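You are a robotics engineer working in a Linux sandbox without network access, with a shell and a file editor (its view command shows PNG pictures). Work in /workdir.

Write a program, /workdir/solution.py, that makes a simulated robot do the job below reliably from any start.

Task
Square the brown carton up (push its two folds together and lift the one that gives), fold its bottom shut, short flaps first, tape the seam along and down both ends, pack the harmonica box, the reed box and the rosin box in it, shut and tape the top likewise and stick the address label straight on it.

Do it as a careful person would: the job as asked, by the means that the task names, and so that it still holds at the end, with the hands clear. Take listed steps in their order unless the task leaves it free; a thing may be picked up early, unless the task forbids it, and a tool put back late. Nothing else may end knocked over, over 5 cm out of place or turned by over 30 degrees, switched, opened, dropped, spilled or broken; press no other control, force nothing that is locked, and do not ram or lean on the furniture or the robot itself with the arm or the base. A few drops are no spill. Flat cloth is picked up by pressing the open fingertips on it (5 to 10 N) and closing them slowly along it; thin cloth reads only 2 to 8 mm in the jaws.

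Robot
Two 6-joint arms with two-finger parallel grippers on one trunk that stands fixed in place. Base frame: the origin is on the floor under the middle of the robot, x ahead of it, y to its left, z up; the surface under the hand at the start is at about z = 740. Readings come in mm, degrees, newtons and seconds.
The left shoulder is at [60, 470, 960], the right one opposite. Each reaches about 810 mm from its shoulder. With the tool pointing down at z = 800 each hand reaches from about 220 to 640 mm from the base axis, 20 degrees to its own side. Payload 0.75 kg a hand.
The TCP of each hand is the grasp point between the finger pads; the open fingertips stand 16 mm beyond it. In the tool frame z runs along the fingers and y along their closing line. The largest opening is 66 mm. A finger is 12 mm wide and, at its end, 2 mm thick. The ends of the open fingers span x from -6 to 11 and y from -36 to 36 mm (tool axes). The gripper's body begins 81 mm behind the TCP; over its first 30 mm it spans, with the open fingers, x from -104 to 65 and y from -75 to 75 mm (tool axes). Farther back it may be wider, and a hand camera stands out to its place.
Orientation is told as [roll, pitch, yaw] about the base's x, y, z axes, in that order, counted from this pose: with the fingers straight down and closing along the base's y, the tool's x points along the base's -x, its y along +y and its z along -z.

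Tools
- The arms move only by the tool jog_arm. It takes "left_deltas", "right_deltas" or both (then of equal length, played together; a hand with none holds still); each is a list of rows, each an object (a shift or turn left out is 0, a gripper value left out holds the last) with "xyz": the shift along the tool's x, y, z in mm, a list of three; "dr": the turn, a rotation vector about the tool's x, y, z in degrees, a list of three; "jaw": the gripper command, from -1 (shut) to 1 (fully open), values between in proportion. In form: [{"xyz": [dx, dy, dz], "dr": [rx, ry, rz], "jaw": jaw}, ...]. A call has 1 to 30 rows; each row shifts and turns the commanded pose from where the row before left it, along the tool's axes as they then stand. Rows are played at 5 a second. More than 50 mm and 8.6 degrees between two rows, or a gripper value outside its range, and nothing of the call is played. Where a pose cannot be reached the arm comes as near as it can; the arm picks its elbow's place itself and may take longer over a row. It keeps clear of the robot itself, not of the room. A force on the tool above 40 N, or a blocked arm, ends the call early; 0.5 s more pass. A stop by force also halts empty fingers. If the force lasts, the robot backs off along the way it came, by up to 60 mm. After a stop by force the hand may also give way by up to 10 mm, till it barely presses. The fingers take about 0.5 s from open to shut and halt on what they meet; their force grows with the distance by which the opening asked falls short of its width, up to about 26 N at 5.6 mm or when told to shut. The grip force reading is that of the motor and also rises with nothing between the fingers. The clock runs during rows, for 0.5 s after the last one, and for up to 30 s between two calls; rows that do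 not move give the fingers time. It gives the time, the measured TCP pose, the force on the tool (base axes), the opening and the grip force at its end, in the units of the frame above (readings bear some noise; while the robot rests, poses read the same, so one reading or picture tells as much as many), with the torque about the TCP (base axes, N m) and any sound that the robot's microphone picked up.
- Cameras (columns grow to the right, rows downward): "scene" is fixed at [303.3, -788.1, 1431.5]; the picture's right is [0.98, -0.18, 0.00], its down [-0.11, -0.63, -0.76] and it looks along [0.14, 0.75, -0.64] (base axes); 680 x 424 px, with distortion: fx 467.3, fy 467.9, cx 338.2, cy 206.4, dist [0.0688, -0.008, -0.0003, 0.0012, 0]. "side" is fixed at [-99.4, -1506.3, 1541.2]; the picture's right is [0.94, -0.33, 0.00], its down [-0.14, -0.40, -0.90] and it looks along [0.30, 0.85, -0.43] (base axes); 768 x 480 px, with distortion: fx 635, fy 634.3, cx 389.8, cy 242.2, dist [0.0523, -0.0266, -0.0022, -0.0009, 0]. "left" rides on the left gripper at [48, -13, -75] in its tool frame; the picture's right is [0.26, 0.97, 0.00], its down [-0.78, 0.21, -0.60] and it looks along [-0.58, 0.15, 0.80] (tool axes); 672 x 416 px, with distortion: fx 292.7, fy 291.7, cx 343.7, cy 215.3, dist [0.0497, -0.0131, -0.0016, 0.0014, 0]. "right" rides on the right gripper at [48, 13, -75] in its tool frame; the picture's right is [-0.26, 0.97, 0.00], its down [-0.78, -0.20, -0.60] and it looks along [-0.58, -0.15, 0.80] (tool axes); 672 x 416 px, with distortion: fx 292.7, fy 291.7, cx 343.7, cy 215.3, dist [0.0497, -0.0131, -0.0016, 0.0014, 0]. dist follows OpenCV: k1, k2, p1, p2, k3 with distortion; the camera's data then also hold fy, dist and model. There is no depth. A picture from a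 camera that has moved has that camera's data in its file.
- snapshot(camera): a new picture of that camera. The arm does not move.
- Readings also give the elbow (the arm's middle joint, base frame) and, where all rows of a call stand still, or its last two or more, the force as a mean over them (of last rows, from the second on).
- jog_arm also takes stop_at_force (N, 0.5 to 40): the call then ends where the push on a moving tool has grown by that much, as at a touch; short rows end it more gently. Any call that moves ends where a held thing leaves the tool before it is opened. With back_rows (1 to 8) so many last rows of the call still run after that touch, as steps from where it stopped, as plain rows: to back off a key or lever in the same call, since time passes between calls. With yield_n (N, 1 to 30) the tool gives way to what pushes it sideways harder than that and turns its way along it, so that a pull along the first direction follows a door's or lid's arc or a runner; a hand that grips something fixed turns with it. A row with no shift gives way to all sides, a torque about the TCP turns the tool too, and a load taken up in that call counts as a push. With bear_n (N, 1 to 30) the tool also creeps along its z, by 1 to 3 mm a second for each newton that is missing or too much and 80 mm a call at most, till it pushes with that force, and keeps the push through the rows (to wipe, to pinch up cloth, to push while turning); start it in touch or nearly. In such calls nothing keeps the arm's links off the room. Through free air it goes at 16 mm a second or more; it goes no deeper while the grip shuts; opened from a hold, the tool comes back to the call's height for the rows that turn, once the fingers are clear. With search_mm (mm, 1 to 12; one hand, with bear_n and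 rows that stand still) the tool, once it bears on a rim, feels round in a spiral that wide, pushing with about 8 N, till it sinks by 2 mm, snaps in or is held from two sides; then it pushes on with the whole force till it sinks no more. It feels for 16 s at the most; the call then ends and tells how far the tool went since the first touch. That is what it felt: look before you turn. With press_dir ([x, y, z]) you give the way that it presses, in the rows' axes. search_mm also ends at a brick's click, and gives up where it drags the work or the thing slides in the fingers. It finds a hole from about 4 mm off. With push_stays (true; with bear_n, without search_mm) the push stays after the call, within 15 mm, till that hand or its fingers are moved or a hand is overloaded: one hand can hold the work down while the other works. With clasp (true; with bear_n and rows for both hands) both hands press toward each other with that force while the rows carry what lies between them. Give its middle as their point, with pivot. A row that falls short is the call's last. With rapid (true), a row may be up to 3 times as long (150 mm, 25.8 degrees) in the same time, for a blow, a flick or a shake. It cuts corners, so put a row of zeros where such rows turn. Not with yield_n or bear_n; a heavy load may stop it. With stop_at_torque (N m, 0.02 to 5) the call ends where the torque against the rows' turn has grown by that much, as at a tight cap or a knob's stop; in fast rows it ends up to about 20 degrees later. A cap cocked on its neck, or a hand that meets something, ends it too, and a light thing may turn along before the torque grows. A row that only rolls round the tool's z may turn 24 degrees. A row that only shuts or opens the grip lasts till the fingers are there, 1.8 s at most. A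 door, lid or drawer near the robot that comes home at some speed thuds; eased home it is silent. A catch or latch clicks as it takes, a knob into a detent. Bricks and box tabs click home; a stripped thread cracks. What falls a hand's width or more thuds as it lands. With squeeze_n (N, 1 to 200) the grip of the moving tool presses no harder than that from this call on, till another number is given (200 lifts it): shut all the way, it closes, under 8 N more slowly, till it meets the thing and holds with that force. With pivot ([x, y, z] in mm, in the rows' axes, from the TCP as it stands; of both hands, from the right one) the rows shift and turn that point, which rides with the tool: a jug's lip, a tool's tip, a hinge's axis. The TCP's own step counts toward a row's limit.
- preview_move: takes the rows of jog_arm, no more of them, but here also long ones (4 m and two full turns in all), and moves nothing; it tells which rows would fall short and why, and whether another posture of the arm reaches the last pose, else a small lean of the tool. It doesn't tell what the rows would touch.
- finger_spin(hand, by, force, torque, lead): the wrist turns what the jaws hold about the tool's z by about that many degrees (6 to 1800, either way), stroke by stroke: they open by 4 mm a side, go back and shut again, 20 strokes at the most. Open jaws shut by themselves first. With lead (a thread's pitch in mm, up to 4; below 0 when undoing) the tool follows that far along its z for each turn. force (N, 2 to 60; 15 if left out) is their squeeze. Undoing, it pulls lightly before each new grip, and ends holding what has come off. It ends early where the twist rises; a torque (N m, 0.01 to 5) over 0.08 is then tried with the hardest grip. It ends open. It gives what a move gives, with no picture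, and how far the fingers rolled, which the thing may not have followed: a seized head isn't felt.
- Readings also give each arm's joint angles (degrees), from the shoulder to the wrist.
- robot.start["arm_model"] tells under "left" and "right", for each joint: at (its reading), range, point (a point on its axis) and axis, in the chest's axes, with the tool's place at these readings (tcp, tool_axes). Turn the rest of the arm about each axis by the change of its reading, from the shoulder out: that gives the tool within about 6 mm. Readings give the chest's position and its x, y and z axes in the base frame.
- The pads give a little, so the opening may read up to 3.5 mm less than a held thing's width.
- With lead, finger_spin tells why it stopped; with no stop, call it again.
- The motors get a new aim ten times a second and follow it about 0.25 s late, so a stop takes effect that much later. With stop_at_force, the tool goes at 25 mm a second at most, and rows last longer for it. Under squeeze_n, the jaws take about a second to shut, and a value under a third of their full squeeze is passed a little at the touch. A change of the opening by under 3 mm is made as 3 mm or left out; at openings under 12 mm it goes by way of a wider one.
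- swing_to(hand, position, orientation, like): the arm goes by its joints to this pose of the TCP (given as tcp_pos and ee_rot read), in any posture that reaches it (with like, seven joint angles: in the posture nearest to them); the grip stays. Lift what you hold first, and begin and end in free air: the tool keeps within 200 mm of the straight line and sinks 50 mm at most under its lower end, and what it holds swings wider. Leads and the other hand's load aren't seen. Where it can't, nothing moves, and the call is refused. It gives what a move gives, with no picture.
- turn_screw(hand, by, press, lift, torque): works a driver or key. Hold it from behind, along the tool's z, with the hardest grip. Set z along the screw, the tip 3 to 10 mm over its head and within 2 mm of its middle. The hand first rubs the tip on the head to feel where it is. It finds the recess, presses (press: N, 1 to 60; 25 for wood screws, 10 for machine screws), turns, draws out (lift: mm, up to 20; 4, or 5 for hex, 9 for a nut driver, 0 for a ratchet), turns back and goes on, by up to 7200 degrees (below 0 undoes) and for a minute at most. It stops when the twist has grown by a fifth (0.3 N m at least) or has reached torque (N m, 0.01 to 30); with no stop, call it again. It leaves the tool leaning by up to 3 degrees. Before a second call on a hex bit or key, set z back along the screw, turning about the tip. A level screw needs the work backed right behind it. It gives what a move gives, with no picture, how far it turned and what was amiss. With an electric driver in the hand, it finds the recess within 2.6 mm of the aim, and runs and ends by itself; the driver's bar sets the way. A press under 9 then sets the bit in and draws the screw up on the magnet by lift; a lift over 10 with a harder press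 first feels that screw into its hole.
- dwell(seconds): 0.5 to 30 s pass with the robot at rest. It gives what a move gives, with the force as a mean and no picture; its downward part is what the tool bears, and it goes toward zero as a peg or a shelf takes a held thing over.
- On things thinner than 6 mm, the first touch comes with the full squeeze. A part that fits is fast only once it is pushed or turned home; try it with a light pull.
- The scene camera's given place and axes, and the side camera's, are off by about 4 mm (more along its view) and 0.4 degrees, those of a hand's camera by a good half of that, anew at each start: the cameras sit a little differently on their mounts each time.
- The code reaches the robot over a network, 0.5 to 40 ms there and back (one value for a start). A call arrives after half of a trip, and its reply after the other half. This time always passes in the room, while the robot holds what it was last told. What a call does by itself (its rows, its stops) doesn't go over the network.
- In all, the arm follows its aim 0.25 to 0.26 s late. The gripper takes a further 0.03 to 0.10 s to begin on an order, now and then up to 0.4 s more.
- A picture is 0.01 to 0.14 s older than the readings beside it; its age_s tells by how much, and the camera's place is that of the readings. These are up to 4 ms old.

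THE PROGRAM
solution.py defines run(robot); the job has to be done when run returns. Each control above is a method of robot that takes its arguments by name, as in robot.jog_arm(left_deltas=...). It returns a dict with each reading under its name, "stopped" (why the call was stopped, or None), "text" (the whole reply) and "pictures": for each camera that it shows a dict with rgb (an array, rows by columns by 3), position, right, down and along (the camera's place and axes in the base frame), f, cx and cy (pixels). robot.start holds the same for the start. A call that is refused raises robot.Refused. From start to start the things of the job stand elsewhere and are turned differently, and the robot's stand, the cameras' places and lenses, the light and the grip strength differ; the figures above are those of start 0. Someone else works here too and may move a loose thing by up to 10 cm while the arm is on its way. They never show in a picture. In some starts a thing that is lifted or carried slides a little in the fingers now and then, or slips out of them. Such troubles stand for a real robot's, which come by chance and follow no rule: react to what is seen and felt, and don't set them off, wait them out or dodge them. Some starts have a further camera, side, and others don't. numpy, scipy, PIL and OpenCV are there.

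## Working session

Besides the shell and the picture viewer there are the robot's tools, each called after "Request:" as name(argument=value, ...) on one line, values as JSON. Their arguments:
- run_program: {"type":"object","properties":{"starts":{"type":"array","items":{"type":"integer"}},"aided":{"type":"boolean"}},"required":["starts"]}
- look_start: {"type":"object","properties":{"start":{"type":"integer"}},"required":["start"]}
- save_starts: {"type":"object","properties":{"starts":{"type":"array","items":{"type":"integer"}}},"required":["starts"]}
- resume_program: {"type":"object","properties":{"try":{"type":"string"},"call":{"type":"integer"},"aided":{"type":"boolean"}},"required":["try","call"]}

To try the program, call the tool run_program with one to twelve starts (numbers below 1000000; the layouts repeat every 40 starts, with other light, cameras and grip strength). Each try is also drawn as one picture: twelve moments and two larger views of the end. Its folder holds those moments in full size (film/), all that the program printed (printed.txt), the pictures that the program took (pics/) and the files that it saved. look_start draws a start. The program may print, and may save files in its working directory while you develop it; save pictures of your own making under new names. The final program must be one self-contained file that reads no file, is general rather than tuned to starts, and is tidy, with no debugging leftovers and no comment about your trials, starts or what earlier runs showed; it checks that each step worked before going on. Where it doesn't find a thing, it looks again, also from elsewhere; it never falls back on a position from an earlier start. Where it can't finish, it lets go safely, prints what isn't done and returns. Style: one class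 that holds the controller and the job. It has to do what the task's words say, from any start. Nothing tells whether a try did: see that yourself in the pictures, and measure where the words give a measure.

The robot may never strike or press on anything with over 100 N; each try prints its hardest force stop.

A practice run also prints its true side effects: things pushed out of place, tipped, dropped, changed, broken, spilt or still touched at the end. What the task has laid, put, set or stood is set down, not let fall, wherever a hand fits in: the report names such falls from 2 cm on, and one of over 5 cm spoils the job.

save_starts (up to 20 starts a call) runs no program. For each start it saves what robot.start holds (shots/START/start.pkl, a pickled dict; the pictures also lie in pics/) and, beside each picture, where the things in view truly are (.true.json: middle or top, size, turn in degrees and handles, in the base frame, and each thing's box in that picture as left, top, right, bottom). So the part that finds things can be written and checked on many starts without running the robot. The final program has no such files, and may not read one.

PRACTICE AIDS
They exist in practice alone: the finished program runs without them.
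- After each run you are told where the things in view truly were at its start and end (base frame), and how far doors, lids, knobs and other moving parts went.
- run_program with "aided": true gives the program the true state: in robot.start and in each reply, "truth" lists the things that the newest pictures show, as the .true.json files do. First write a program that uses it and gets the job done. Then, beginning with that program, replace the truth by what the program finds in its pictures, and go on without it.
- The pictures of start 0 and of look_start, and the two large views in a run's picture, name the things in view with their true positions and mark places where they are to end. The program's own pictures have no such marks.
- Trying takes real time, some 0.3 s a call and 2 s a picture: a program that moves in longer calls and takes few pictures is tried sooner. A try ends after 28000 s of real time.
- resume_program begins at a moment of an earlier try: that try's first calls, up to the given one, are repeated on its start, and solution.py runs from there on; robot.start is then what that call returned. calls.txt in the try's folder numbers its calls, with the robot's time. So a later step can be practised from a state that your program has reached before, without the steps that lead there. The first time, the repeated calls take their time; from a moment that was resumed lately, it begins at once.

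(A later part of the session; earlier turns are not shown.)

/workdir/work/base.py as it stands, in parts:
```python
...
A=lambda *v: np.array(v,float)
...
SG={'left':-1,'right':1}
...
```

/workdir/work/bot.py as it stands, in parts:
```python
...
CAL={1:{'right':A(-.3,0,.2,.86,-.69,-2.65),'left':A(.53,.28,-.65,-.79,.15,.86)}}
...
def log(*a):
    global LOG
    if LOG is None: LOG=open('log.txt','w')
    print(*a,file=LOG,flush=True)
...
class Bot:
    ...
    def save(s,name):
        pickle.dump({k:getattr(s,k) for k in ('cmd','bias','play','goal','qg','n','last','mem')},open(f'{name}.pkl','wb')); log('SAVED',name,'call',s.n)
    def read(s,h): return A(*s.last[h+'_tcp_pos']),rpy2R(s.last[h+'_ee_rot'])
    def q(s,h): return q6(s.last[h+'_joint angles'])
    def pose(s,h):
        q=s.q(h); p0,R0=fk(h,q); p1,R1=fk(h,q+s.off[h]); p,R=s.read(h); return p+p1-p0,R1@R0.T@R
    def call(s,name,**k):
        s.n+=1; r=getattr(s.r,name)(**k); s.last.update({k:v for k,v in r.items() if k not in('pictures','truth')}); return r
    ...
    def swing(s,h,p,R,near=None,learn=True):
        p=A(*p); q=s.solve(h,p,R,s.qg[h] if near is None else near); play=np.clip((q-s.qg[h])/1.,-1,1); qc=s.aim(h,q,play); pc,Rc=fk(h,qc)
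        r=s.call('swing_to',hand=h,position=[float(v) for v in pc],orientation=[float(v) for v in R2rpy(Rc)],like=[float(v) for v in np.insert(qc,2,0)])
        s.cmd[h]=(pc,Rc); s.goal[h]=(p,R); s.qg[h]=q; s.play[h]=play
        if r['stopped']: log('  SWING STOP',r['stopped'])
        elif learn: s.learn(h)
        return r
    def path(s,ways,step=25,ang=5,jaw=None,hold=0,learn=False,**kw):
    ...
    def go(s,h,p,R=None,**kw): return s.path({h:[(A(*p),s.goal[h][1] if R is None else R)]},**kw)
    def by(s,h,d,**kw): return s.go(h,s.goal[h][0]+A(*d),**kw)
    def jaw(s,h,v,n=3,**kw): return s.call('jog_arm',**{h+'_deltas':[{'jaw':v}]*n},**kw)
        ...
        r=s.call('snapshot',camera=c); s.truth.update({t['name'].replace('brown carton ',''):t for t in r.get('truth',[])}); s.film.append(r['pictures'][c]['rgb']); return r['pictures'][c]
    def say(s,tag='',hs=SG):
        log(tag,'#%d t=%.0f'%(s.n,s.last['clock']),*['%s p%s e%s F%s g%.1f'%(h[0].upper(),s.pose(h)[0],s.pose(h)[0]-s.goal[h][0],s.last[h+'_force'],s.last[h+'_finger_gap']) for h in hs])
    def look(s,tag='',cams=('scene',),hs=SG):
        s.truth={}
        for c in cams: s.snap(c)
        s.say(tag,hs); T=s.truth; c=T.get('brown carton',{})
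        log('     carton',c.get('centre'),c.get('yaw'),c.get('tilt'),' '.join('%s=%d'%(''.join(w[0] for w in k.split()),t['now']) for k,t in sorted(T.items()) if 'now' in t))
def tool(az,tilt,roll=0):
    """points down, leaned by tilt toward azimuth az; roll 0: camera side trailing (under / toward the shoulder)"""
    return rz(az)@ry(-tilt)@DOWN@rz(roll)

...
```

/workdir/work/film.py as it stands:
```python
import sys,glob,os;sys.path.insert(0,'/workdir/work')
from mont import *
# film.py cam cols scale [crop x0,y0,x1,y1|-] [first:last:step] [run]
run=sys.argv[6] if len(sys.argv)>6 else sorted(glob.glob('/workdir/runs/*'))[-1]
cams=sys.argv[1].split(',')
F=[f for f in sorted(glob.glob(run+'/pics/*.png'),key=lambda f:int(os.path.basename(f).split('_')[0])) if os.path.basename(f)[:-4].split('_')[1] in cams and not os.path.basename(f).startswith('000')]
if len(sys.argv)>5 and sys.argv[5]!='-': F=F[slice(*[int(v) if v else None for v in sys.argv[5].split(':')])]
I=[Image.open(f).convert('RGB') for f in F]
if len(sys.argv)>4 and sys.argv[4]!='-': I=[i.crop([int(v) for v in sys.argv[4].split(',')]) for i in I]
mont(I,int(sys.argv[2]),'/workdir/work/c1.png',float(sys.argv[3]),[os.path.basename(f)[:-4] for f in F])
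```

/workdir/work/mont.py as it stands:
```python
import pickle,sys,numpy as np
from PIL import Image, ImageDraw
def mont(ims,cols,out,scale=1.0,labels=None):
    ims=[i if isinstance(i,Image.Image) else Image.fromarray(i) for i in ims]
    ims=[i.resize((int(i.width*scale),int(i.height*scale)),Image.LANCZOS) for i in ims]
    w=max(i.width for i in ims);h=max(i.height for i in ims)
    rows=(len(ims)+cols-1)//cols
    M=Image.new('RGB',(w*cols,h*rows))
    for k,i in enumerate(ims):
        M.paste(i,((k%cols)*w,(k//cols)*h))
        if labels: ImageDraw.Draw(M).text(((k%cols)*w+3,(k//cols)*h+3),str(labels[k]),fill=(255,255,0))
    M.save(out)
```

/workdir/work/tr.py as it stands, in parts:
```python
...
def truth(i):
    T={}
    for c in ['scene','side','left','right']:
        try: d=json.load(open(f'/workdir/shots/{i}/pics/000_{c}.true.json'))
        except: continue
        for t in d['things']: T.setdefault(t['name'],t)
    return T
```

View /workdir/work/c1.png

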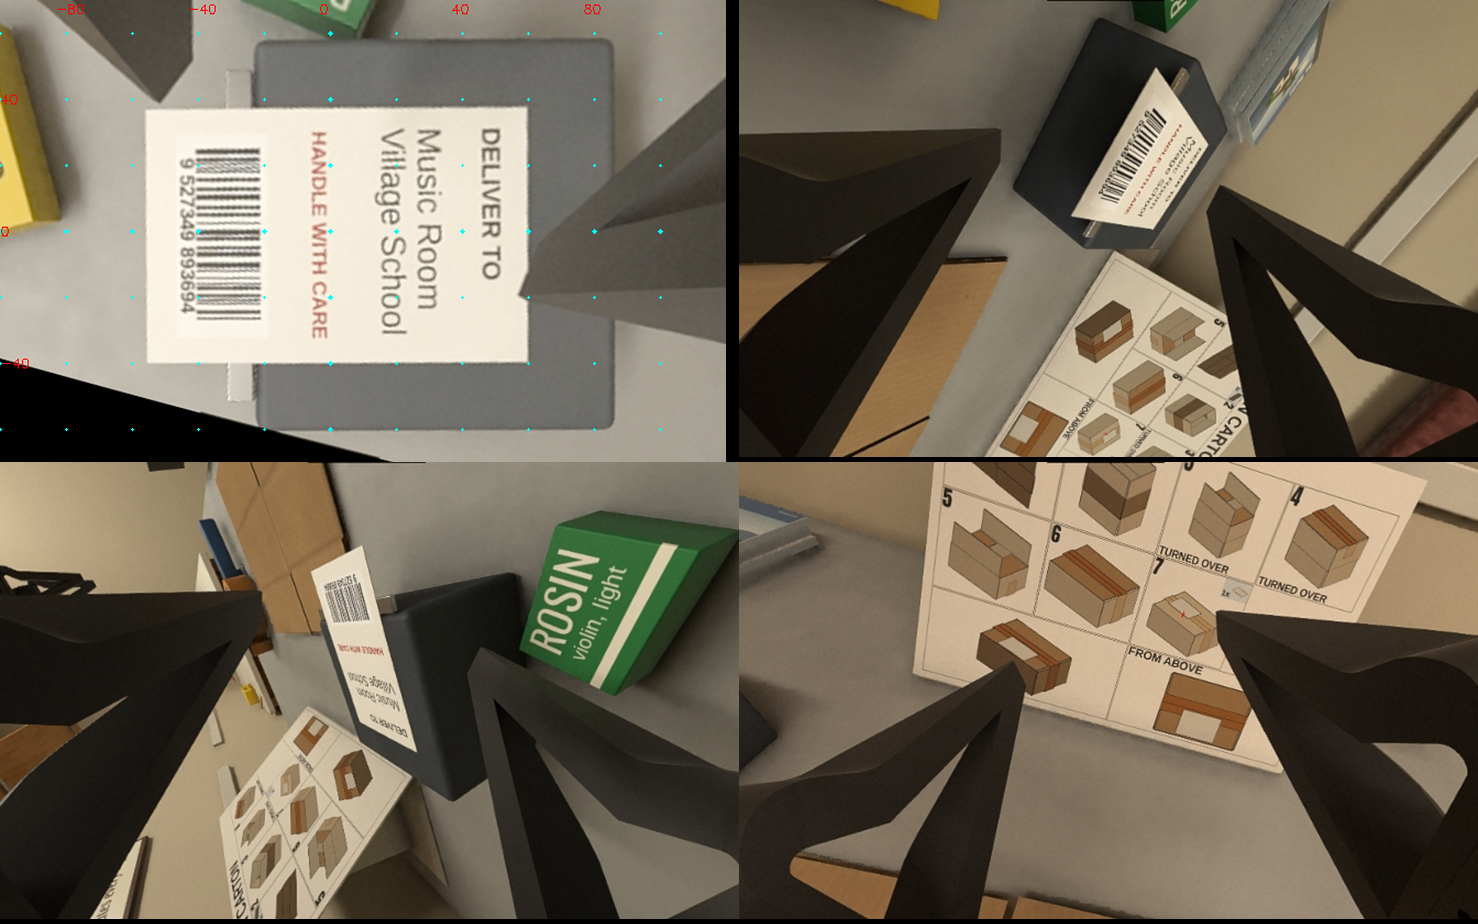

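```bash
cd /workdir
cat > solution.py <<'E'
import sys; sys.path.insert(0,'/workdir/work')
from bot import *
def tip(p,R):
    low=min((R@A(x,0,16))[2] for x in (-5,9)); c=R@A(2,0,16); return A(*p)-A(c[0],c[1],low)
def run(robot):
    b=Bot(robot,CAL[1]); C=('scene','side')
    RL=tool(-90,30); RR=tool(90,15)
    b.swing('left',tip((390,-15,830),RL),RL); b.swing('right',tip((390,-480,830),RR),RR)
    b.go('left',tip((390,-28,760),RL),learn=True); b.go('right',tip((390,-475,760),RR),learn=True); b.say()
    for z in (748,742,737):
        b.path({'left':[(tip((390,-28,z),RL),RL)],'right':[(tip((390,-475,z),RR),RR)]},step=5); b.say(str(z))
    zl=737+(b.pose('left')[0]-b.goal['left'][0])[2]; z0=737+(b.pose('right')[0]-b.goal['right'][0])[2]; log(zl,z0)
    b.go('left',tip((390,-40,zl),RL),step=5); b.say()
    b.go('right',tip((390,-453,z0),RR),step=5); b.look('in',C)
    b.save('s1')
    for a0,a1 in [(0,10),(10,30),(30,60),(60,90)]:
        W=[]
        for a in np.linspace(a0,a1,6)[1:]:
            r=168-min(max(a-8,0),25)*1.2; R=tool(90,15+min(a,40)*.8)
            W.append((tip((390,-285-r*math.cos(math.radians(a)),z0+r*math.sin(math.radians(a))),R),R))
        b.path({'right':W},step=8); b.look('a%d'%a1,C)
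    b.save('s2')
    b.by('right',(0,-30,0),step=5); b.look('back30',C)
    b.by('right',(0,-60,0),step=5); b.look('back90',C)
    b.call('dwell',seconds=5); b.look('dwell',C)
E
```

```text
(no output)
```

Request:
run_program(starts=[1], aided=true)

```text
start 1: the program ran to its end; ended at 33 s after 32 calls; force stops 0; side effects: post label is still touched; picture: runs/010_start1/film.png
truly, at the start (base frame, mm): brown carton middle [390.0, -165.0, 742.0], turned -90.0 degrees; harmonica box middle [274.0, 33.0, 755.0], turned 102.0 degrees; brown carton inside top [345.0, -165.0, 828.0], turned -90.0 degrees; reed box middle [369.0, 109.0, 753.0], turned -75.0 degrees; rosin box middle [513.0, 178.0, 754.0], turned 156.0 degrees; address label middle [520.0, 70.0, 815.0], turned -90.0 degrees; brown carton back wall middle [390.0, -335.0, 752.0], turned to 178.0 degrees (shut 90.0, open 0.0); brown carton back top flap middle [484.0, -335.0, 752.0], turned to 0.0 degrees (shut 90.0, open 0.0); brown carton front top flap middle [484.0, -165.0, 742.0], turned to 0.0 degrees (shut 90.0, open 0.0); brown carton left wall middle [390.0, -130.0, 749.0], turned to 2.0 degrees (shut 90.0, open 0.0); brown carton left top flap middle [480.0, -130.0, 749.0], turned to 0.0 degrees (shut 90.0, open 0.0); brown carton back bottom flap middle [296.0, -335.0, 752.0], turned to 0.0 degrees (shut 90.0, open 0.0); brown carton front bottom flap middle [296.0, -165.0, 742.0], turned to 0.0 degrees (shut 90.0, open 0.0); brown carton left bottom flap middle [300.0, -130.0, 749.0], turned to 0.0 degrees (shut 90.0, open 0.0); label feeder middle [546.0, 70.0, 777.0], turned -90.0 degrees; blue tape gun middle [414.0, -586.0, 769.0], turned 10.0 degrees
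truly, at the end (base frame, mm): brown carton middle [409.0, -129.0, 742.0], turned -90.0 degrees; harmonica box middle [275.0, 51.0, 755.0], turned 103.0 degrees; brown carton inside top [365.0, -129.0, 829.0], turned -90.0 degrees; reed box middle [369.0, 109.0, 753.0], turned -75.0 degrees; rosin box middle [513.0, 178.0, 754.0], turned 156.0 degrees; address label middle [540.0, 83.0, 815.0], turned -88.0 degrees; brown carton left wall middle [409.0, -94.0, 749.0], turned to 2.0 degrees (shut 90.0, open 0.0); brown carton left top flap middle [499.0, -95.0, 748.0], turned to 0.4 degrees (shut 90.0, open 0.0); label feeder middle [546.0, 70.0, 777.0], turned -90.0 degrees; brown carton left bottom flap middle [320.0, -93.0, 748.0], turned to 0.4 degrees (shut 90.0, open 0.0); blue tape gun middle [414.0, -586.0, 769.0], turned 10.0 degrees; brown carton front top flap middle [503.0, -130.0, 742.0], turned to -0.0 degrees (shut 90.0, open 0.0); brown carton front bottom flap middle [315.0, -129.0, 742.0], turned to -0.0 degrees (shut 90.0, open 0.0); brown carton right wall middle [408.0, -334.0, 745.0], turned to 2.0 degrees (shut 90.0, open 0.0); brown carton right top flap middle [498.0, -335.0, 745.0], turned to -0.0 degrees (shut 90.0, open 0.0); brown carton right bottom flap middle [318.0, -334.0, 745.0], turned to -0.0 degrees (shut 90.0, open 0.0)
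truly, parts that move: brown carton back wall turns from 90 (shut) to 0 (open) degrees: 178 at the start, 177.9 to 178 on the way, 178 at the end; brown carton back top flap turns from 90 (shut) to 0 (open) degrees: 0 at the start, 0 to 0.3 on the way, 0.3 at the end; brown carton front top flap turns from 90 (shut) to 0 (open) degrees: 0 at the start, 0 to 0 on the way, -0 at the end; brown carton left wall turns from 90 (shut) to 0 (open) degrees: 2 at the start, 2 to 2.1 on the way, 2 at the end; brown carton left top flap turns from 90 (shut) to 0 (open) degrees: 0 at the start, 0 to 0.4 on the way, 0.4 at the end; brown carton back bottom flap turns from 90 (shut) to 0 (open) degrees: 0 at the start, 0 to 0 on the way, 0 at the end; brown carton front bottom flap turns from 90 (shut) to 0 (open) degrees: 0 at the start, 0 to 0 on the way, -0 at the end; brown carton left bottom flap turns from 90 (shut) to 0 (open) degrees: 0 at the start, 0 to 0.4 on the way, 0.4 at the end
```

```bash
cd /workdir; work/lg; python3 work/film.py side 4 0.8 160,40,680,400
```

```text
 #4 t=7 L p[389.6 -20.5 777.5] e[-0.4  1.2 -0.8] F[-4.1, 6.4, 3.8] g65.9 R p[ 390.1 -477.8  778.9] e[ 0.1 -0.6  1.1] F[0.9, -0.1, 2.8] g65.9
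748 #5 t=8 L p[390.  -22.3 766.2] e[ 0.  -0.5 -0.1] F[-5.0, 5.7, 3.7] g65.9 R p[ 390.3 -477.7  765.1] e[ 0.3 -0.5 -0.7] F[0.4, -0.4, 2.0] g65.9
742 #6 t=9 L p[390.  -22.2 760.4] e[-0.  -0.4  0.1] F[-5.5, 5.7, 3.0] g65.9 R p[ 389.2 -477.5  760. ] e[-0.8 -0.3  0.2] F[-0.7, 0.5, 3.0] g65.9
737 #7 t=10 L p[390.1 -22.3 757.7] e[ 0.1 -0.6  2.4] F[-4.3, 7.1, 6.4] g65.9 R p[ 389.2 -477.4  757.4] e[-0.8 -0.2  2.7] F[-4.3, -1.4, 12.3] g65.9
739.3633437242207 739.6655792946103
 #8 t=11 L p[390.5 -32.2 757.6] e[ 0.5  1.5 -0.1] F[-5.0, 7.4, 3.3] g65.9 R p[ 389.2 -477.4  757.4] e[-0.8 -0.2  2.7] F[-4.3, -1.3, 13.5] g65.9
in #11 t=13 L p[390.  -32.7 757.5] e[ 0.   1.  -0.2] F[-5.3, 7.9, 2.7] g65.9 R p[ 391.4 -459.   757.7] e[ 1.4 -3.8  0.2] F[4.3, -3.4, -2.5] g65.9
     carton [391.0, -163.0, 742.0] -90.0 0 bbf=0 btf=0 bw=178 fbf=0 ftf=0 lbf=0 ltf=0 lw=2
SAVED s1 call 11
a10 #14 t=14 L p[390.4 -32.6 757.6] e[ 0.4  1.1 -0.1] F[-4.2, 8.0, 4.0] g65.9 R p[ 391.4 -458.6  786.7] e[ 1.4 -6.1 -0. ] F[0.2, -2.9, -4.5] g65.9
     carton [390.0, -163.0, 751.0] -90.0 4 bbf=0 btf=0 bw=178 fbf=0 ftf=0 lbf=0 ltf=0 lw=2 rbf=0
a30 #17 t=17 L p[404.1 -21.3 757.6] e[14.1 12.5 -0.1] F[-2.7, 13.8, 11.4] g65.9 R p[ 396.7 -445.   827.7] e[  6.7 -28.9  -0.8] F[-1.1, -18.3, -0.2] g65.9
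     carton [392.0, -150.0, 763.0] -89.0 10 bbf=0 btf=0 bw=178 fbf=0 ftf=0 lbf=0 ltf=0 lw=2 rbf=0
   STOP stopped in row 10 (right hand): the arm was blocked (hand on something outside); the commanded pose is now the measured one
a60 #20 t=19 L p[404.8 -18.7 757.7] e[14.8 15.  -0. ] F[-1.5, 1.7, 2.9] g65.1 R p[ 402.5 -435.1  868.6] e[0. 0. 0.] F[-1.7, -0.1, 0.9] g65.9
     carton [400.0, -145.0, 775.0] -90.0 16 bbf=0 btf=0 bw=178 fbf=0 ftf=0 lbf=0 ltf=0 lw=2 rbf=0
   STOP stopped in row 13 (right hand): the arm was blocked (hand on something outside); the commanded pose is now the measured one
a90 #23 t=23 L p[427.1   3.8 758.3] e[37.1 37.5  0.6] F[-1.6, 1.8, 1.6] g65.5 R p[ 407.5 -405.5  891.4] e[0. 0. 0.] F[-0.5, 0.5, 1.5] g65.9
     carton [409.0, -121.0, 782.0] -90.0 20 bbf=0 btf=0 bw=177 fbf=0 ftf=0 lbf=0 ltf=0 lw=2 rbf=0
SAVED s2 call 23
back30 #26 t=24 L p[427.    3.5 758.3] e[37.  37.2  0.6] F[-1.1, 0.8, 0.8] g65.7 R p[ 408.9 -434.6  894.5] e[1.5 0.8 3.1] F[-4.5, 2.4, 1.5] g65.9
     carton [409.0, -129.0, 742.0] -90.0 0 btf=0 bw=178 fbf=0 ftf=0 lbf=0 ltf=0 lw=2 rbf=0
back90 #29 t=28 L p[427.    3.5 758.2] e[37.  37.2  0.5] F[-0.6, -0.1, 0.7] g65.7 R p[ 410.3 -494.3  894.9] e[2.8 1.2 3.5] F[-4.8, 3.4, 1.1] g65.9
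     carton [409.0, -129.0, 742.0] -90.0 0 btf=0 bw=178 fbf=0 ftf=0 lbf=0 ltf=0 lw=2 rbf=0
dwell #32 t=33 L p[427.    3.4 758.2] e[37.  37.1  0.5] F[-1.9, 1.2, 1.2] g65.9 R p[ 410.5 -495.   895. ] e[3.  0.5 3.6] F[-2.2, 2.5, 0.1] g65.9
     carton [409.0, -129.0, 742.0] -90.0 0 btf=0 bw=178 fbf=0 ftf=0 lbf=0 ltf=0 lw=2 rbf=0
```

View /workdir/work/c1.png

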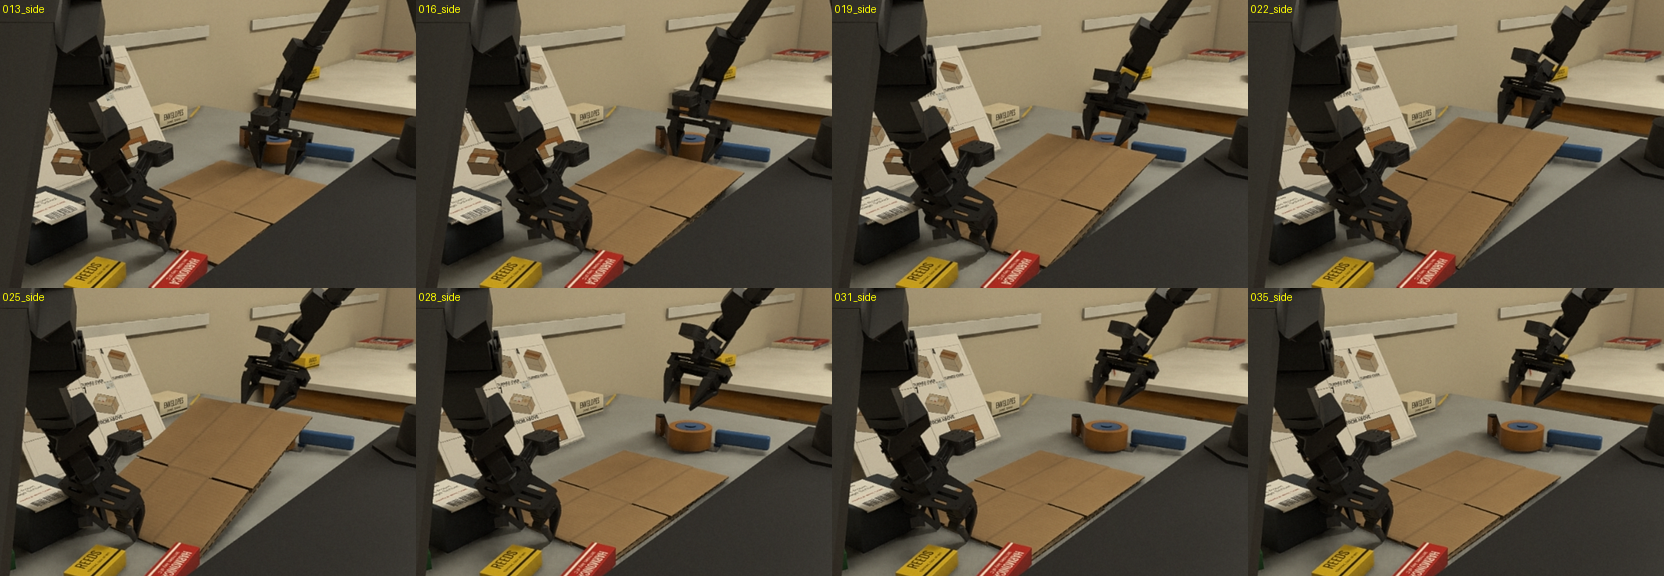

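```bash
cd /workdir
python3 - <<'E'
s=open('work/bot.py').read()
s=s.replace("    def say(s,tag='',hs=SG):\n","    def say(s,tag='',hs=SG):\n        with open('trk.pkl','ab') as f: pickle.dump({h:(s.q(h),s.cmd[h],s.last[h+'_force'],s.last[h+'_moment']) for h in SG},f)\n")
s+='''
def tip(p,R,half=2):
    low=min((R@A(x,y,16))[2] for x in (-5,9) for y in (-half,half)); c=R@A(2,0,16); return A(*p)-A(c[0],c[1],low)
'''
open('work/bot.py','w').write(s)
E
cat > solution.py <<'E'
import sys; sys.path.insert(0,'/workdir/work')
from bot import *
def run(robot):
    b=Bot(robot,CAL[1]); C=('scene','side')
    RL=tool(-85,35,90); RR=tool(65,35)
    if RL[0,0]<0: RL=tool(-85,35,-90)
    b.jaw('left',-1,1); b.jaw('right',-1,1)
    b.swing('left',tip((390,-15,830),RL),RL); b.swing('right',tip((390,-480,830),RR),RR)
    b.go('left',tip((390,-32,760),RL),learn=True); b.go('right',tip((390,-472,760),RR),learn=True)
    b.path({'left':[(tip((390,-32,738),RL),RL)],'right':[(tip((390,-472,739),RR),RR)]},step=5); b.say()
    b.path({'left':[(tip((390,-43,738),RL),RL)],'right':[(tip((390,-458,739.5),RR),RR)]},step=5); b.look('in',C)
    b.save('s1'); pl=b.pose('left')[0]; pr=b.pose('right')[0]
    for i in range(12):
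        dl=(pl-b.pose('left')[0])*[.8,.8,0]+A(-2,-2.5,0); dr=A((pr-b.pose('right')[0])[0]*.8,5,1.5)
        r=b.path({'left':[(b.goal['left'][0]+dl,RL)],'right':[(b.goal['right'][0]+dr,RR)]},step=5); b.look('p%d'%i,C)
        if r['stopped'] or b.truth['left wall']['now']>10: break
E
```

```text
(no output)
```

Request:
run_program(starts=[1], aided=true)

```text
start 1: the program ran to its end; ended at 27 s after 46 calls; force stops 0; side effects: post carton is still touched; post carton right is still touched; post carton back is still touched; post carton does not stay where it was left; picture: runs/011_start1/film.png
truly, at the start (base frame, mm): brown carton middle [390.0, -165.0, 742.0], turned -90.0 degrees; harmonica box middle [274.0, 33.0, 755.0], turned 102.0 degrees; brown carton inside top [345.0, -165.0, 828.0], turned -90.0 degrees; reed box middle [369.0, 109.0, 753.0], turned -75.0 degrees; rosin box middle [513.0, 178.0, 754.0], turned 156.0 degrees; address label middle [520.0, 70.0, 815.0], turned -90.0 degrees; brown carton back wall middle [390.0, -335.0, 752.0], turned to 178.0 degrees (shut 90.0, open 0.0); brown carton back top flap middle [484.0, -335.0, 752.0], turned to 0.0 degrees (shut 90.0, open 0.0); brown carton front top flap middle [484.0, -165.0, 742.0], turned to 0.0 degrees (shut 90.0, open 0.0); brown carton left wall middle [390.0, -130.0, 749.0], turned to 2.0 degrees (shut 90.0, open 0.0); brown carton left top flap middle [480.0, -130.0, 749.0], turned to 0.0 degrees (shut 90.0, open 0.0); brown carton back bottom flap middle [296.0, -335.0, 752.0], turned to 0.0 degrees (shut 90.0, open 0.0); brown carton front bottom flap middle [296.0, -165.0, 742.0], turned to 0.0 degrees (shut 90.0, open 0.0); brown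 carton left bottom flap middle [300.0, -130.0, 749.0], turned to 0.0 degrees (shut 90.0, open 0.0); label feeder middle [546.0, 70.0, 777.0], turned -90.0 degrees; blue tape gun middle [414.0, -586.0, 769.0], turned 10.0 degrees
truly, at the end (base frame, mm): brown carton middle [393.0, -163.0, 744.0], turned -90.0 degrees; harmonica box middle [274.0, 33.0, 755.0], turned 102.0 degrees; brown carton inside top [348.0, -161.0, 831.0], turned -90.0 degrees; reed box middle [369.0, 109.0, 753.0], turned -75.0 degrees; rosin box middle [513.0, 178.0, 754.0], turned 156.0 degrees; address label middle [520.0, 70.0, 815.0], turned -90.0 degrees; brown carton left wall middle [393.0, -127.0, 755.0], turned to 5.0 degrees (shut 90.0, open 0.0); brown carton right wall middle [393.0, -367.0, 756.0], turned to 5.0 degrees (shut 90.0, open 0.0); brown carton left bottom flap middle [303.0, -127.0, 755.0], turned to 0.0 degrees (shut 90.0, open 0.0); blue tape gun middle [414.0, -586.0, 769.0], turned 10.0 degrees; brown carton right bottom flap middle [303.0, -367.0, 756.0], turned to -0.0 degrees (shut 90.0, open 0.0); brown carton back wall middle [393.0, -332.0, 767.0], turned to 175.0 degrees (shut 90.0, open 0.0); brown carton left top flap middle [483.0, -127.0, 755.0], turned to 0.0 degrees (shut 90.0, open 0.0); brown carton front bottom flap middle [299.0, -163.0, 744.0], turned to -0.0 degrees (shut 90.0, open 0.0); brown carton back bottom flap middle [299.0, -332.0, 767.0], turned to 0.0 degrees (shut 90.0, open 0.0); brown carton front top flap middle [487.0, -163.0, 745.0], turned to 0.0 degrees (shut 90.0, open 0.0)
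truly, parts that move: brown carton back wall turns from 90 (shut) to 0 (open) degrees: 178 at the start, 172.2 to 178 on the way, 175 at the end; brown carton back top flap turns from 90 (shut) to 0 (open) degrees: 0 at the start, 0 to 0 on the way, 0 at the end; brown carton front top flap turns from 90 (shut) to 0 (open) degrees: 0 at the start, 0 to 0 on the way, 0 at the end; brown carton left wall turns from 90 (shut) to 0 (open) degrees: 2 at the start, 2 to 7.8 on the way, 5 at the end; brown carton left top flap turns from 90 (shut) to 0 (open) degrees: 0 at the start, 0 to 0 on the way, 0 at the end; brown carton back bottom flap turns from 90 (shut) to 0 (open) degrees: 0 at the start, 0 to 0 on the way, 0 at the end; brown carton front bottom flap turns from 90 (shut) to 0 (open) degrees: 0 at the start, 0 to 0 on the way, -0 at the end; brown carton left bottom flap turns from 90 (shut) to 0 (open) degrees: 0 at the start, 0 to 0 on the way, 0 at the end
```

```bash
cd /workdir; work/lg | cut -c1-170
```

```text
 #7 t=13 L p[388.3 -24.3 754.1] e[ 1.1 -1.3  1.8] F[-4.8, 4.8, 3.8] g0.0 R p[ 388.9 -479.6  758. ] e[ 2.  -0.8  0.7] F[-3.1, -0.7, 7.2] g0.0
in #10 t=14 L p[387.6 -34.1 752.9] e[ 0.4 -0.1  0.7] F[-4.7, 7.2, 2.8] g0.0 R p[ 388.3 -465.2  757.9] e[ 1.5 -0.4  0.1] F[3.4, -3.4, -3.8] g0.0
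     carton [390.0, -165.0, 742.0] -90.0 0 bbf=0 btf=0 bw=178 fbf=0 ftf=0 lbf=0 ltf=0 lw=2
SAVED s1 call 10
p0 #13 t=16 L p[387.7 -34.6 752.8] e[2.5 1.9 0.6] F[-5.7, 7.8, 4.2] g0.0 R p[ 388.8 -464.4  760.4] e[ 2.  -4.6  1.1] F[1.9, -4.1, -4.6] g0.0
     carton [390.0, -165.0, 742.0] -90.0 0 bbf=0 btf=0 bw=178 fbf=0 ftf=0 lbf=0 ltf=0 lw=2
p1 #16 t=16 L p[388.2 -34.6 752.8] e[5.1 4.  0.6] F[-6.5, 11.7, 5.2] g0.0 R p[ 388.9 -463.9  760.6] e[ 2.4 -9.1 -0.2] F[2.9, -7.5, -4.3] g0.0
     carton [390.0, -165.0, 742.0] -90.0 0 bbf=0 btf=0 bw=178 fbf=0 ftf=0 lbf=0 ltf=0 lw=2
p2 #19 t=18 L p[388.7 -35.  752.8] e[8.1 5.8 0.6] F[-6.1, 12.4, 5.3] g0.0 R p[ 389.3 -464.2  762. ] e[  3.3 -14.4  -0.2] F[4.1, -10.2, -5.9] g0.0
     carton [391.0, -165.0, 742.0] -90.0 0 bbf=0 btf=0 bw=178 fbf=0 ftf=0 lbf=0 ltf=0 lw=2
p3 #22 t=19 L p[388.8 -35.  752.7] e[11.1  7.6  0.5] F[-4.3, 12.0, 7.2] g0.0 R p[ 390.7 -463.7  764.7] e[  5.4 -18.9   0.9] F[4.5, -13.3, -5.2] g0.0
     carton [391.0, -165.0, 742.0] -90.0 0 bbf=0 btf=0 bw=176 fbf=0 ftf=0 lbf=0 ltf=0 lw=3 rbf=0
p4 #25 t=20 L p[389.2 -35.  752.6] e[14.4  9.4  0.4] F[2.3, 7.3, 8.1] g0.0 R p[ 389.9 -463.6  765.7] e[  6.5 -23.8   0.4] F[4.8, -15.1, -4.1] g0.0
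     carton [391.0, -165.0, 742.0] -90.0 0 bbf=0 btf=0 bw=176 fbf=0 ftf=0 lbf=0 ltf=0 lw=3 rbf=0
p5 #28 t=21 L p[389.1 -34.9 752.6] e[17.6 11.4  0.3] F[3.1, 7.9, 7.8] g0.0 R p[ 389.9 -463.3  767.5] e[  7.8 -28.4   0.7] F[3.7, -17.6, -3.1] g0.0
     carton [392.0, -165.0, 742.0] -90.0 0 bbf=0 btf=0 bw=175 fbf=0 ftf=0 lbf=0 ltf=0 lw=4 rbf=0
p6 #31 t=22 L p[389.1 -34.8 752.6] e[20.8 13.3  0.3] F[3.9, 6.5, 6.0] g0.0 R p[ 390.7 -462.9  770.3] e[  9.9 -33.    2.1] F[2.9, -19.8, -3.3] g0.0
     carton [392.0, -165.0, 742.0] -90.0 0 bbf=0 btf=0 bw=174 fbf=0 ftf=0 lbf=0 ltf=0 lw=5 rbf=0
p7 #34 t=23 L p[389.3 -34.1 752.8] e[24.2 16.   0.5] F[2.9, 9.1, 7.3] g0.0 R p[ 390.5 -461.3  772.4] e[ 11.6 -36.4   2.6] F[3.2, -22.4, -3.2] g0.0
     carton [392.0, -164.0, 742.0] -90.0 0 bbf=0 btf=0 bw=174 fbf=0 ftf=0 lbf=0 ltf=0 lw=5 rbf=0
p8 #37 t=24 L p[389.7 -33.4 752.6] e[28.  19.2  0.4] F[3.6, 10.5, 7.5] g0.0 R p[ 390.  -460.7  774. ] e[ 12.9 -40.9   2.7] F[3.0, -24.5, -2.6] g0.0
     carton [392.0, -163.0, 742.0] -90.0 0 bbf=0 btf=0 bw=173 fbf=0 ftf=0 lbf=0 ltf=0 lw=6 rbf=0
p9 #40 t=25 L p[389.7 -33.2 752.5] e[31.7 22.5  0.3] F[0.7, 16.4, 9.8] g0.0 R p[ 390.4 -459.9  775.7] e[ 14.7 -45.1   3. ] F[3.6, -27.8, -1.7] g0.0
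     carton [392.0, -163.0, 742.0] -90.0 0 bbf=0 btf=0 bw=172 fbf=0 ftf=0 lbf=0 ltf=0 lw=7 rbf=0
p10 #43 t=26 L p[389.8 -33.3 752.5] e[35.4 25.6  0.3] F[-4.0, 23.1, 13.2] g0.0 R p[ 390.2 -459.5  777.9] e[ 16.1 -49.7   3.7] F[3.3, -30.4, 0.0] g0.0
     carton [392.0, -163.0, 742.0] -90.0 0 bbf=0 btf=0 bw=172 fbf=0 ftf=0 lbf=0 ltf=0 lw=7 rbf=0
   STOP stopped in row 2 (right hand): the arm was blocked; the commanded pose is now the measured one
p11 #46 t=27 L p[390.3 -33.6 753. ] e[0. 0. 0.] F[1.5, -1.9, 0.0] g0.0 R p[ 390.2 -460.1  778.4] e[0. 0. 0.] F[-1.4, 0.8, 2.8] g0.0
     carton [393.0, -163.0, 744.0] -90.0 1 bbf=0 btf=0 bw=175 fbf=0 ftf=0 lbf=0 ltf=0 lw=5 rbf=0
```

```bash
cd /workdir
cat > solution.py <<'E'
import sys; sys.path.insert(0,'/workdir/work')
from bot import *
def run(robot):
    b=Bot(robot,CAL[1],'/workdir/runs/011_start1/s1.pkl'); C=('scene','side')
    pl,RL=b.goal['left']; pr,RR=b.goal['right']
    b.path({'left':[(pl+A(-14,-10,0),RL)],'right':[(pr+A(-6,26,3),RR)]},step=5); b.look('push',C)
    def W(a):
        f=np.interp(a,[0,8,25,130],[1,1,.15,.15]); r=np.interp(a,[0,20,45,130],[171,171,140,140])-26*f; t=math.radians(a); R=tool(np.interp(a,[10,45],[65,90]),np.interp(a,[10,50],[35,60]))
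        return (pl+A(-14,-10,0)*f,RL),(tip((390-6*f,-285-r*math.cos(t),739.5+(r+26*f)*math.sin(t)),R),R)
    for a0,a1 in [(1,8),(8,20),(20,45),(45,70),(70,90)]:
        w=[W(a) for a in np.linspace(a0,a1,6)[1:]]
        b.path({'left':[x[0] for x in w],'right':[x[1] for x in w]},step=8); b.look('a%d'%a1,C)
    b.save('s2')
    b.by('right',(0,-30,0),step=5); b.look('back30',C)
    b.by('right',(0,-60,0),step=5); b.look('back90',C)
    b.call('dwell',seconds=5); b.look('dwell',C)
E
```

```text
(no output)
```

Request:
resume_program(try="011_start1", call=10, aided=true)

```text
start 1: the program ran to its end; ended at 38 s after 27 calls; force stops 0; side effects: post carton right is still touched; post carton left is still touched; picture: runs/012_start1/film.png
truly, at the start (base frame, mm): brown carton middle [390.0, -165.0, 742.0], turned -90.0 degrees; harmonica box middle [274.0, 33.0, 755.0], turned 102.0 degrees; brown carton inside top [345.0, -165.0, 828.0], turned -90.0 degrees; reed box middle [369.0, 109.0, 753.0], turned -75.0 degrees; rosin box middle [513.0, 178.0, 754.0], turned 156.0 degrees; address label middle [520.0, 70.0, 815.0], turned -90.0 degrees; brown carton back wall middle [390.0, -335.0, 752.0], turned to 178.0 degrees (shut 90.0, open 0.0); brown carton back top flap middle [484.0, -335.0, 752.0], turned to 0.0 degrees (shut 90.0, open 0.0); brown carton front top flap middle [484.0, -165.0, 742.0], turned to 0.0 degrees (shut 90.0, open 0.0); brown carton left wall middle [390.0, -130.0, 749.0], turned to 2.0 degrees (shut 90.0, open 0.0); brown carton left top flap middle [480.0, -130.0, 749.0], turned to 0.0 degrees (shut 90.0, open 0.0); brown carton back bottom flap middle [296.0, -335.0, 752.0], turned to 0.0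 degrees (shut 90.0, open 0.0); brown carton front bottom flap middle [296.0, -165.0, 742.0], turned to 0.0 degrees (shut 90.0, open 0.0); brown carton left bottom flap middle [300.0, -130.0, 749.0], turned to 0.0 degrees (shut 90.0, open 0.0); label feeder middle [546.0, 70.0, 777.0], turned -90.0 degrees; blue tape gun middle [414.0, -586.0, 769.0], turned 10.0 degrees
truly, at the end (base frame, mm): brown carton middle [394.0, -162.0, 765.0], turned -90.0 degrees; harmonica box middle [274.0, 33.0, 755.0], turned 102.0 degrees; brown carton inside top [349.0, -145.0, 850.0], turned -90.0 degrees; reed box middle [369.0, 109.0, 753.0], turned -75.0 degrees; rosin box middle [513.0, 178.0, 754.0], turned 156.0 degrees; address label middle [520.0, 70.0, 815.0], turned -90.0 degrees; brown carton right wall middle [394.0, -337.0, 854.0], turned to 37.1 degrees (shut 90.0, open 0.0); brown carton left wall middle [394.0, -99.0, 809.0], turned to 37.1 degrees (shut 90.0, open 0.0); brown carton right bottom flap middle [304.0, -337.0, 853.0], turned to -0.0 degrees (shut 90.0, open 0.0); brown carton back wall middle [394.0, -274.0, 897.0], turned to 142.9 degrees (shut 90.0, open 0.0); brown carton right top flap middle [484.0, -337.0, 853.0], turned to -0.0 degrees (shut 90.0, open 0.0); brown carton left bottom flap middle [304.0, -99.0, 809.0], turned to 0.0 degrees (shut 90.0, open 0.0); brown carton left top flap middle [484.0, -99.0, 809.0], turned to 0.0 degrees (shut 90.0, open 0.0); brown carton back bottom flap middle [300.0, -274.0, 897.0], turned to 0.0 degrees (shut 90.0, open 0.0); brown carton back top flap middle [488.0, -274.0, 897.0], turned to 0.0 degrees (shut 90.0, open 0.0); brown carton front bottom flap middle [300.0, -162.0, 765.0], turned to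 0.0 degrees (shut 90.0, open 0.0)
truly, parts that move: brown carton back wall turns from 90 (shut) to 0 (open) degrees: 178 at the start, 112.9 to 178 on the way, 142.9 at the end; brown carton back top flap turns from 90 (shut) to 0 (open) degrees: 0 at the start, 0 to 0 on the way, 0 at the end; brown carton front top flap turns from 90 (shut) to 0 (open) degrees: 0 at the start, 0 to 0 on the way, 0 at the end; brown carton left wall turns from 90 (shut) to 0 (open) degrees: 2 at the start, 2 to 67.1 on the way, 37.1 at the end; brown carton left top flap turns from 90 (shut) to 0 (open) degrees: 0 at the start, 0 to 0 on the way, 0 at the end; brown carton back bottom flap turns from 90 (shut) to 0 (open) degrees: 0 at the start, 0 to 0 on the way, 0 at the end; brown carton front bottom flap turns from 90 (shut) to 0 (open) degrees: 0 at the start, 0 to 0 on the way, 0 at the end; brown carton left bottom flap turns from 90 (shut) to 0 (open) degrees: 0 at the start, 0 to 0 on the way, 0 at the end
```

```bash
cd /workdir; work/lg | cut -c1-170; python3 work/film.py side 4 0.8 160,40,680,400 -8:
```

```text
push #13 t=16 L p[389.2 -34.8 752.7] e[16.   9.3  0.4] F[2.5, 5.3, 6.7] g0.0 R p[ 387.2 -463.8  761.3] e[  6.3 -24.9   0.5] F[3.7, -15.1, -3.6] g0.0
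     carton [391.0, -165.0, 742.0] -90.0 0 bbf=0 btf=0 bw=177 fbf=0 ftf=0 lbf=0 ltf=0 lw=2
a8 #16 t=18 L p[389.4 -34.7 752.7] e[16.2  9.3  0.4] F[3.1, 7.5, 6.7] g0.0 R p[ 388.6 -461.3  782.6] e[  7.8 -25.8   1. ] F[3.0, -14.1, -3.6] g0.0
     carton [392.0, -164.0, 742.0] -90.0 0 bbf=0 btf=0 bw=170 fbf=0 ftf=0 lbf=0 ltf=0 lw=9 rbf=0
a20 #19 t=20 L p[390.5 -33.4 752.8] e[8.9 4.7 0.6] F[-1.6, 5.5, 4.6] g0.0 R p[ 388.6 -454.2  817. ] e[ 3.7 -9.7  1.1] F[-0.1, -3.6, -1.9] g0.0
     carton [392.0, -163.0, 745.0] -90.0 1 bbf=0 btf=0 bw=161 fbf=0 ftf=0 lbf=0 ltf=0 lw=18 rbf=0 rw=18
a45 #22 t=22 L p[398.  -27.5 752.5] e[12.9  8.1  0.3] F[-5.0, 12.0, 10.0] g0.0 R p[ 401.1 -421.7  859.5] e[ 12.  -28.2   4.7] F[-4.2, -17.1, 11.8] g0.0
     carton [398.0, -157.0, 742.0] -91.0 0 bbf=0 btf=0 bw=139 fbf=0 ftf=0 lbf=0 ltf=0 lw=40 rbf=0 rw=40
a70 #25 t=25 L p[400.1 -25.7 752.5] e[15.   9.9  0.3] F[-3.4, 10.3, 8.1] g0.0 R p[ 403.  -360.1  906.3] e[ 13.9 -15.7  19.5] F[1.9, -12.7, 19.3] g0.0
     carton [400.0, -157.0, 742.0] -91.0 0 bbf=0 btf=0 bw=112 fbf=0 ftf=0 lbf=0 ltf=0 lw=67 rbf=0 rtf=0 rw=67
a90 #28 t=28 L p[393.  -31.6 752.9] e[7.9 4.  0.7] F[-2.6, 4.8, 3.1] g0.0 R p[ 389.9 -299.5  899.3] e[ 0.8 -1.6  4. ] F[1.5, -1.2, 1.0] g0.0
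     carton [395.0, -151.0, 795.0] -90.0 26 bbf=0 btf=0 bw=142 fbf=0 lbf=0 ltf=0 lw=37 rbf=0 rtf=0 rw=37
SAVED s2 call 28
back30 #31 t=29 L p[392.7 -32.  752.9] e[7.6 3.6 0.7] F[-2.5, 4.6, 3.8] g0.0 R p[ 387.9 -328.6  897.7] e[-1.2 -0.8  2.4] F[-2.7, 0.7, 0.5] g0.0
     carton [395.0, -156.0, 784.0] -90.0 20 bbf=0 btf=0 bw=142 fbf=0 lbf=0 ltf=0 lw=37 rbf=0 rtf=0 rw=37
back90 #34 t=32 L p[391.1 -33.4 752.9] e[6.  2.2 0.7] F[-2.1, 3.6, 2.9] g0.0 R p[ 389.2 -386.7  895. ] e[ 0.1  1.1 -0.3] F[-4.0, 1.3, 1.3] g0.0
     carton [394.0, -162.0, 765.0] -90.0 11 bbf=0 btf=0 bw=142 fbf=0 lbf=0 ltf=0 lw=37 rbf=0 rtf=0 rw=37
dwell #37 t=38 L p[391.  -33.8 752.8] e[5.9 1.8 0.6] F[-1.0, 2.9, 2.6] g0.0 R p[ 389.8 -387.2  894.9] e[ 0.7  0.6 -0.4] F[-3.8, 0.5, 0.9] g0.0
     carton [394.0, -162.0, 765.0] -90.0 11 bbf=0 btf=0 bw=142 fbf=0 lbf=0 ltf=0 lw=37 rbf=0 rtf=0 rw=37
```

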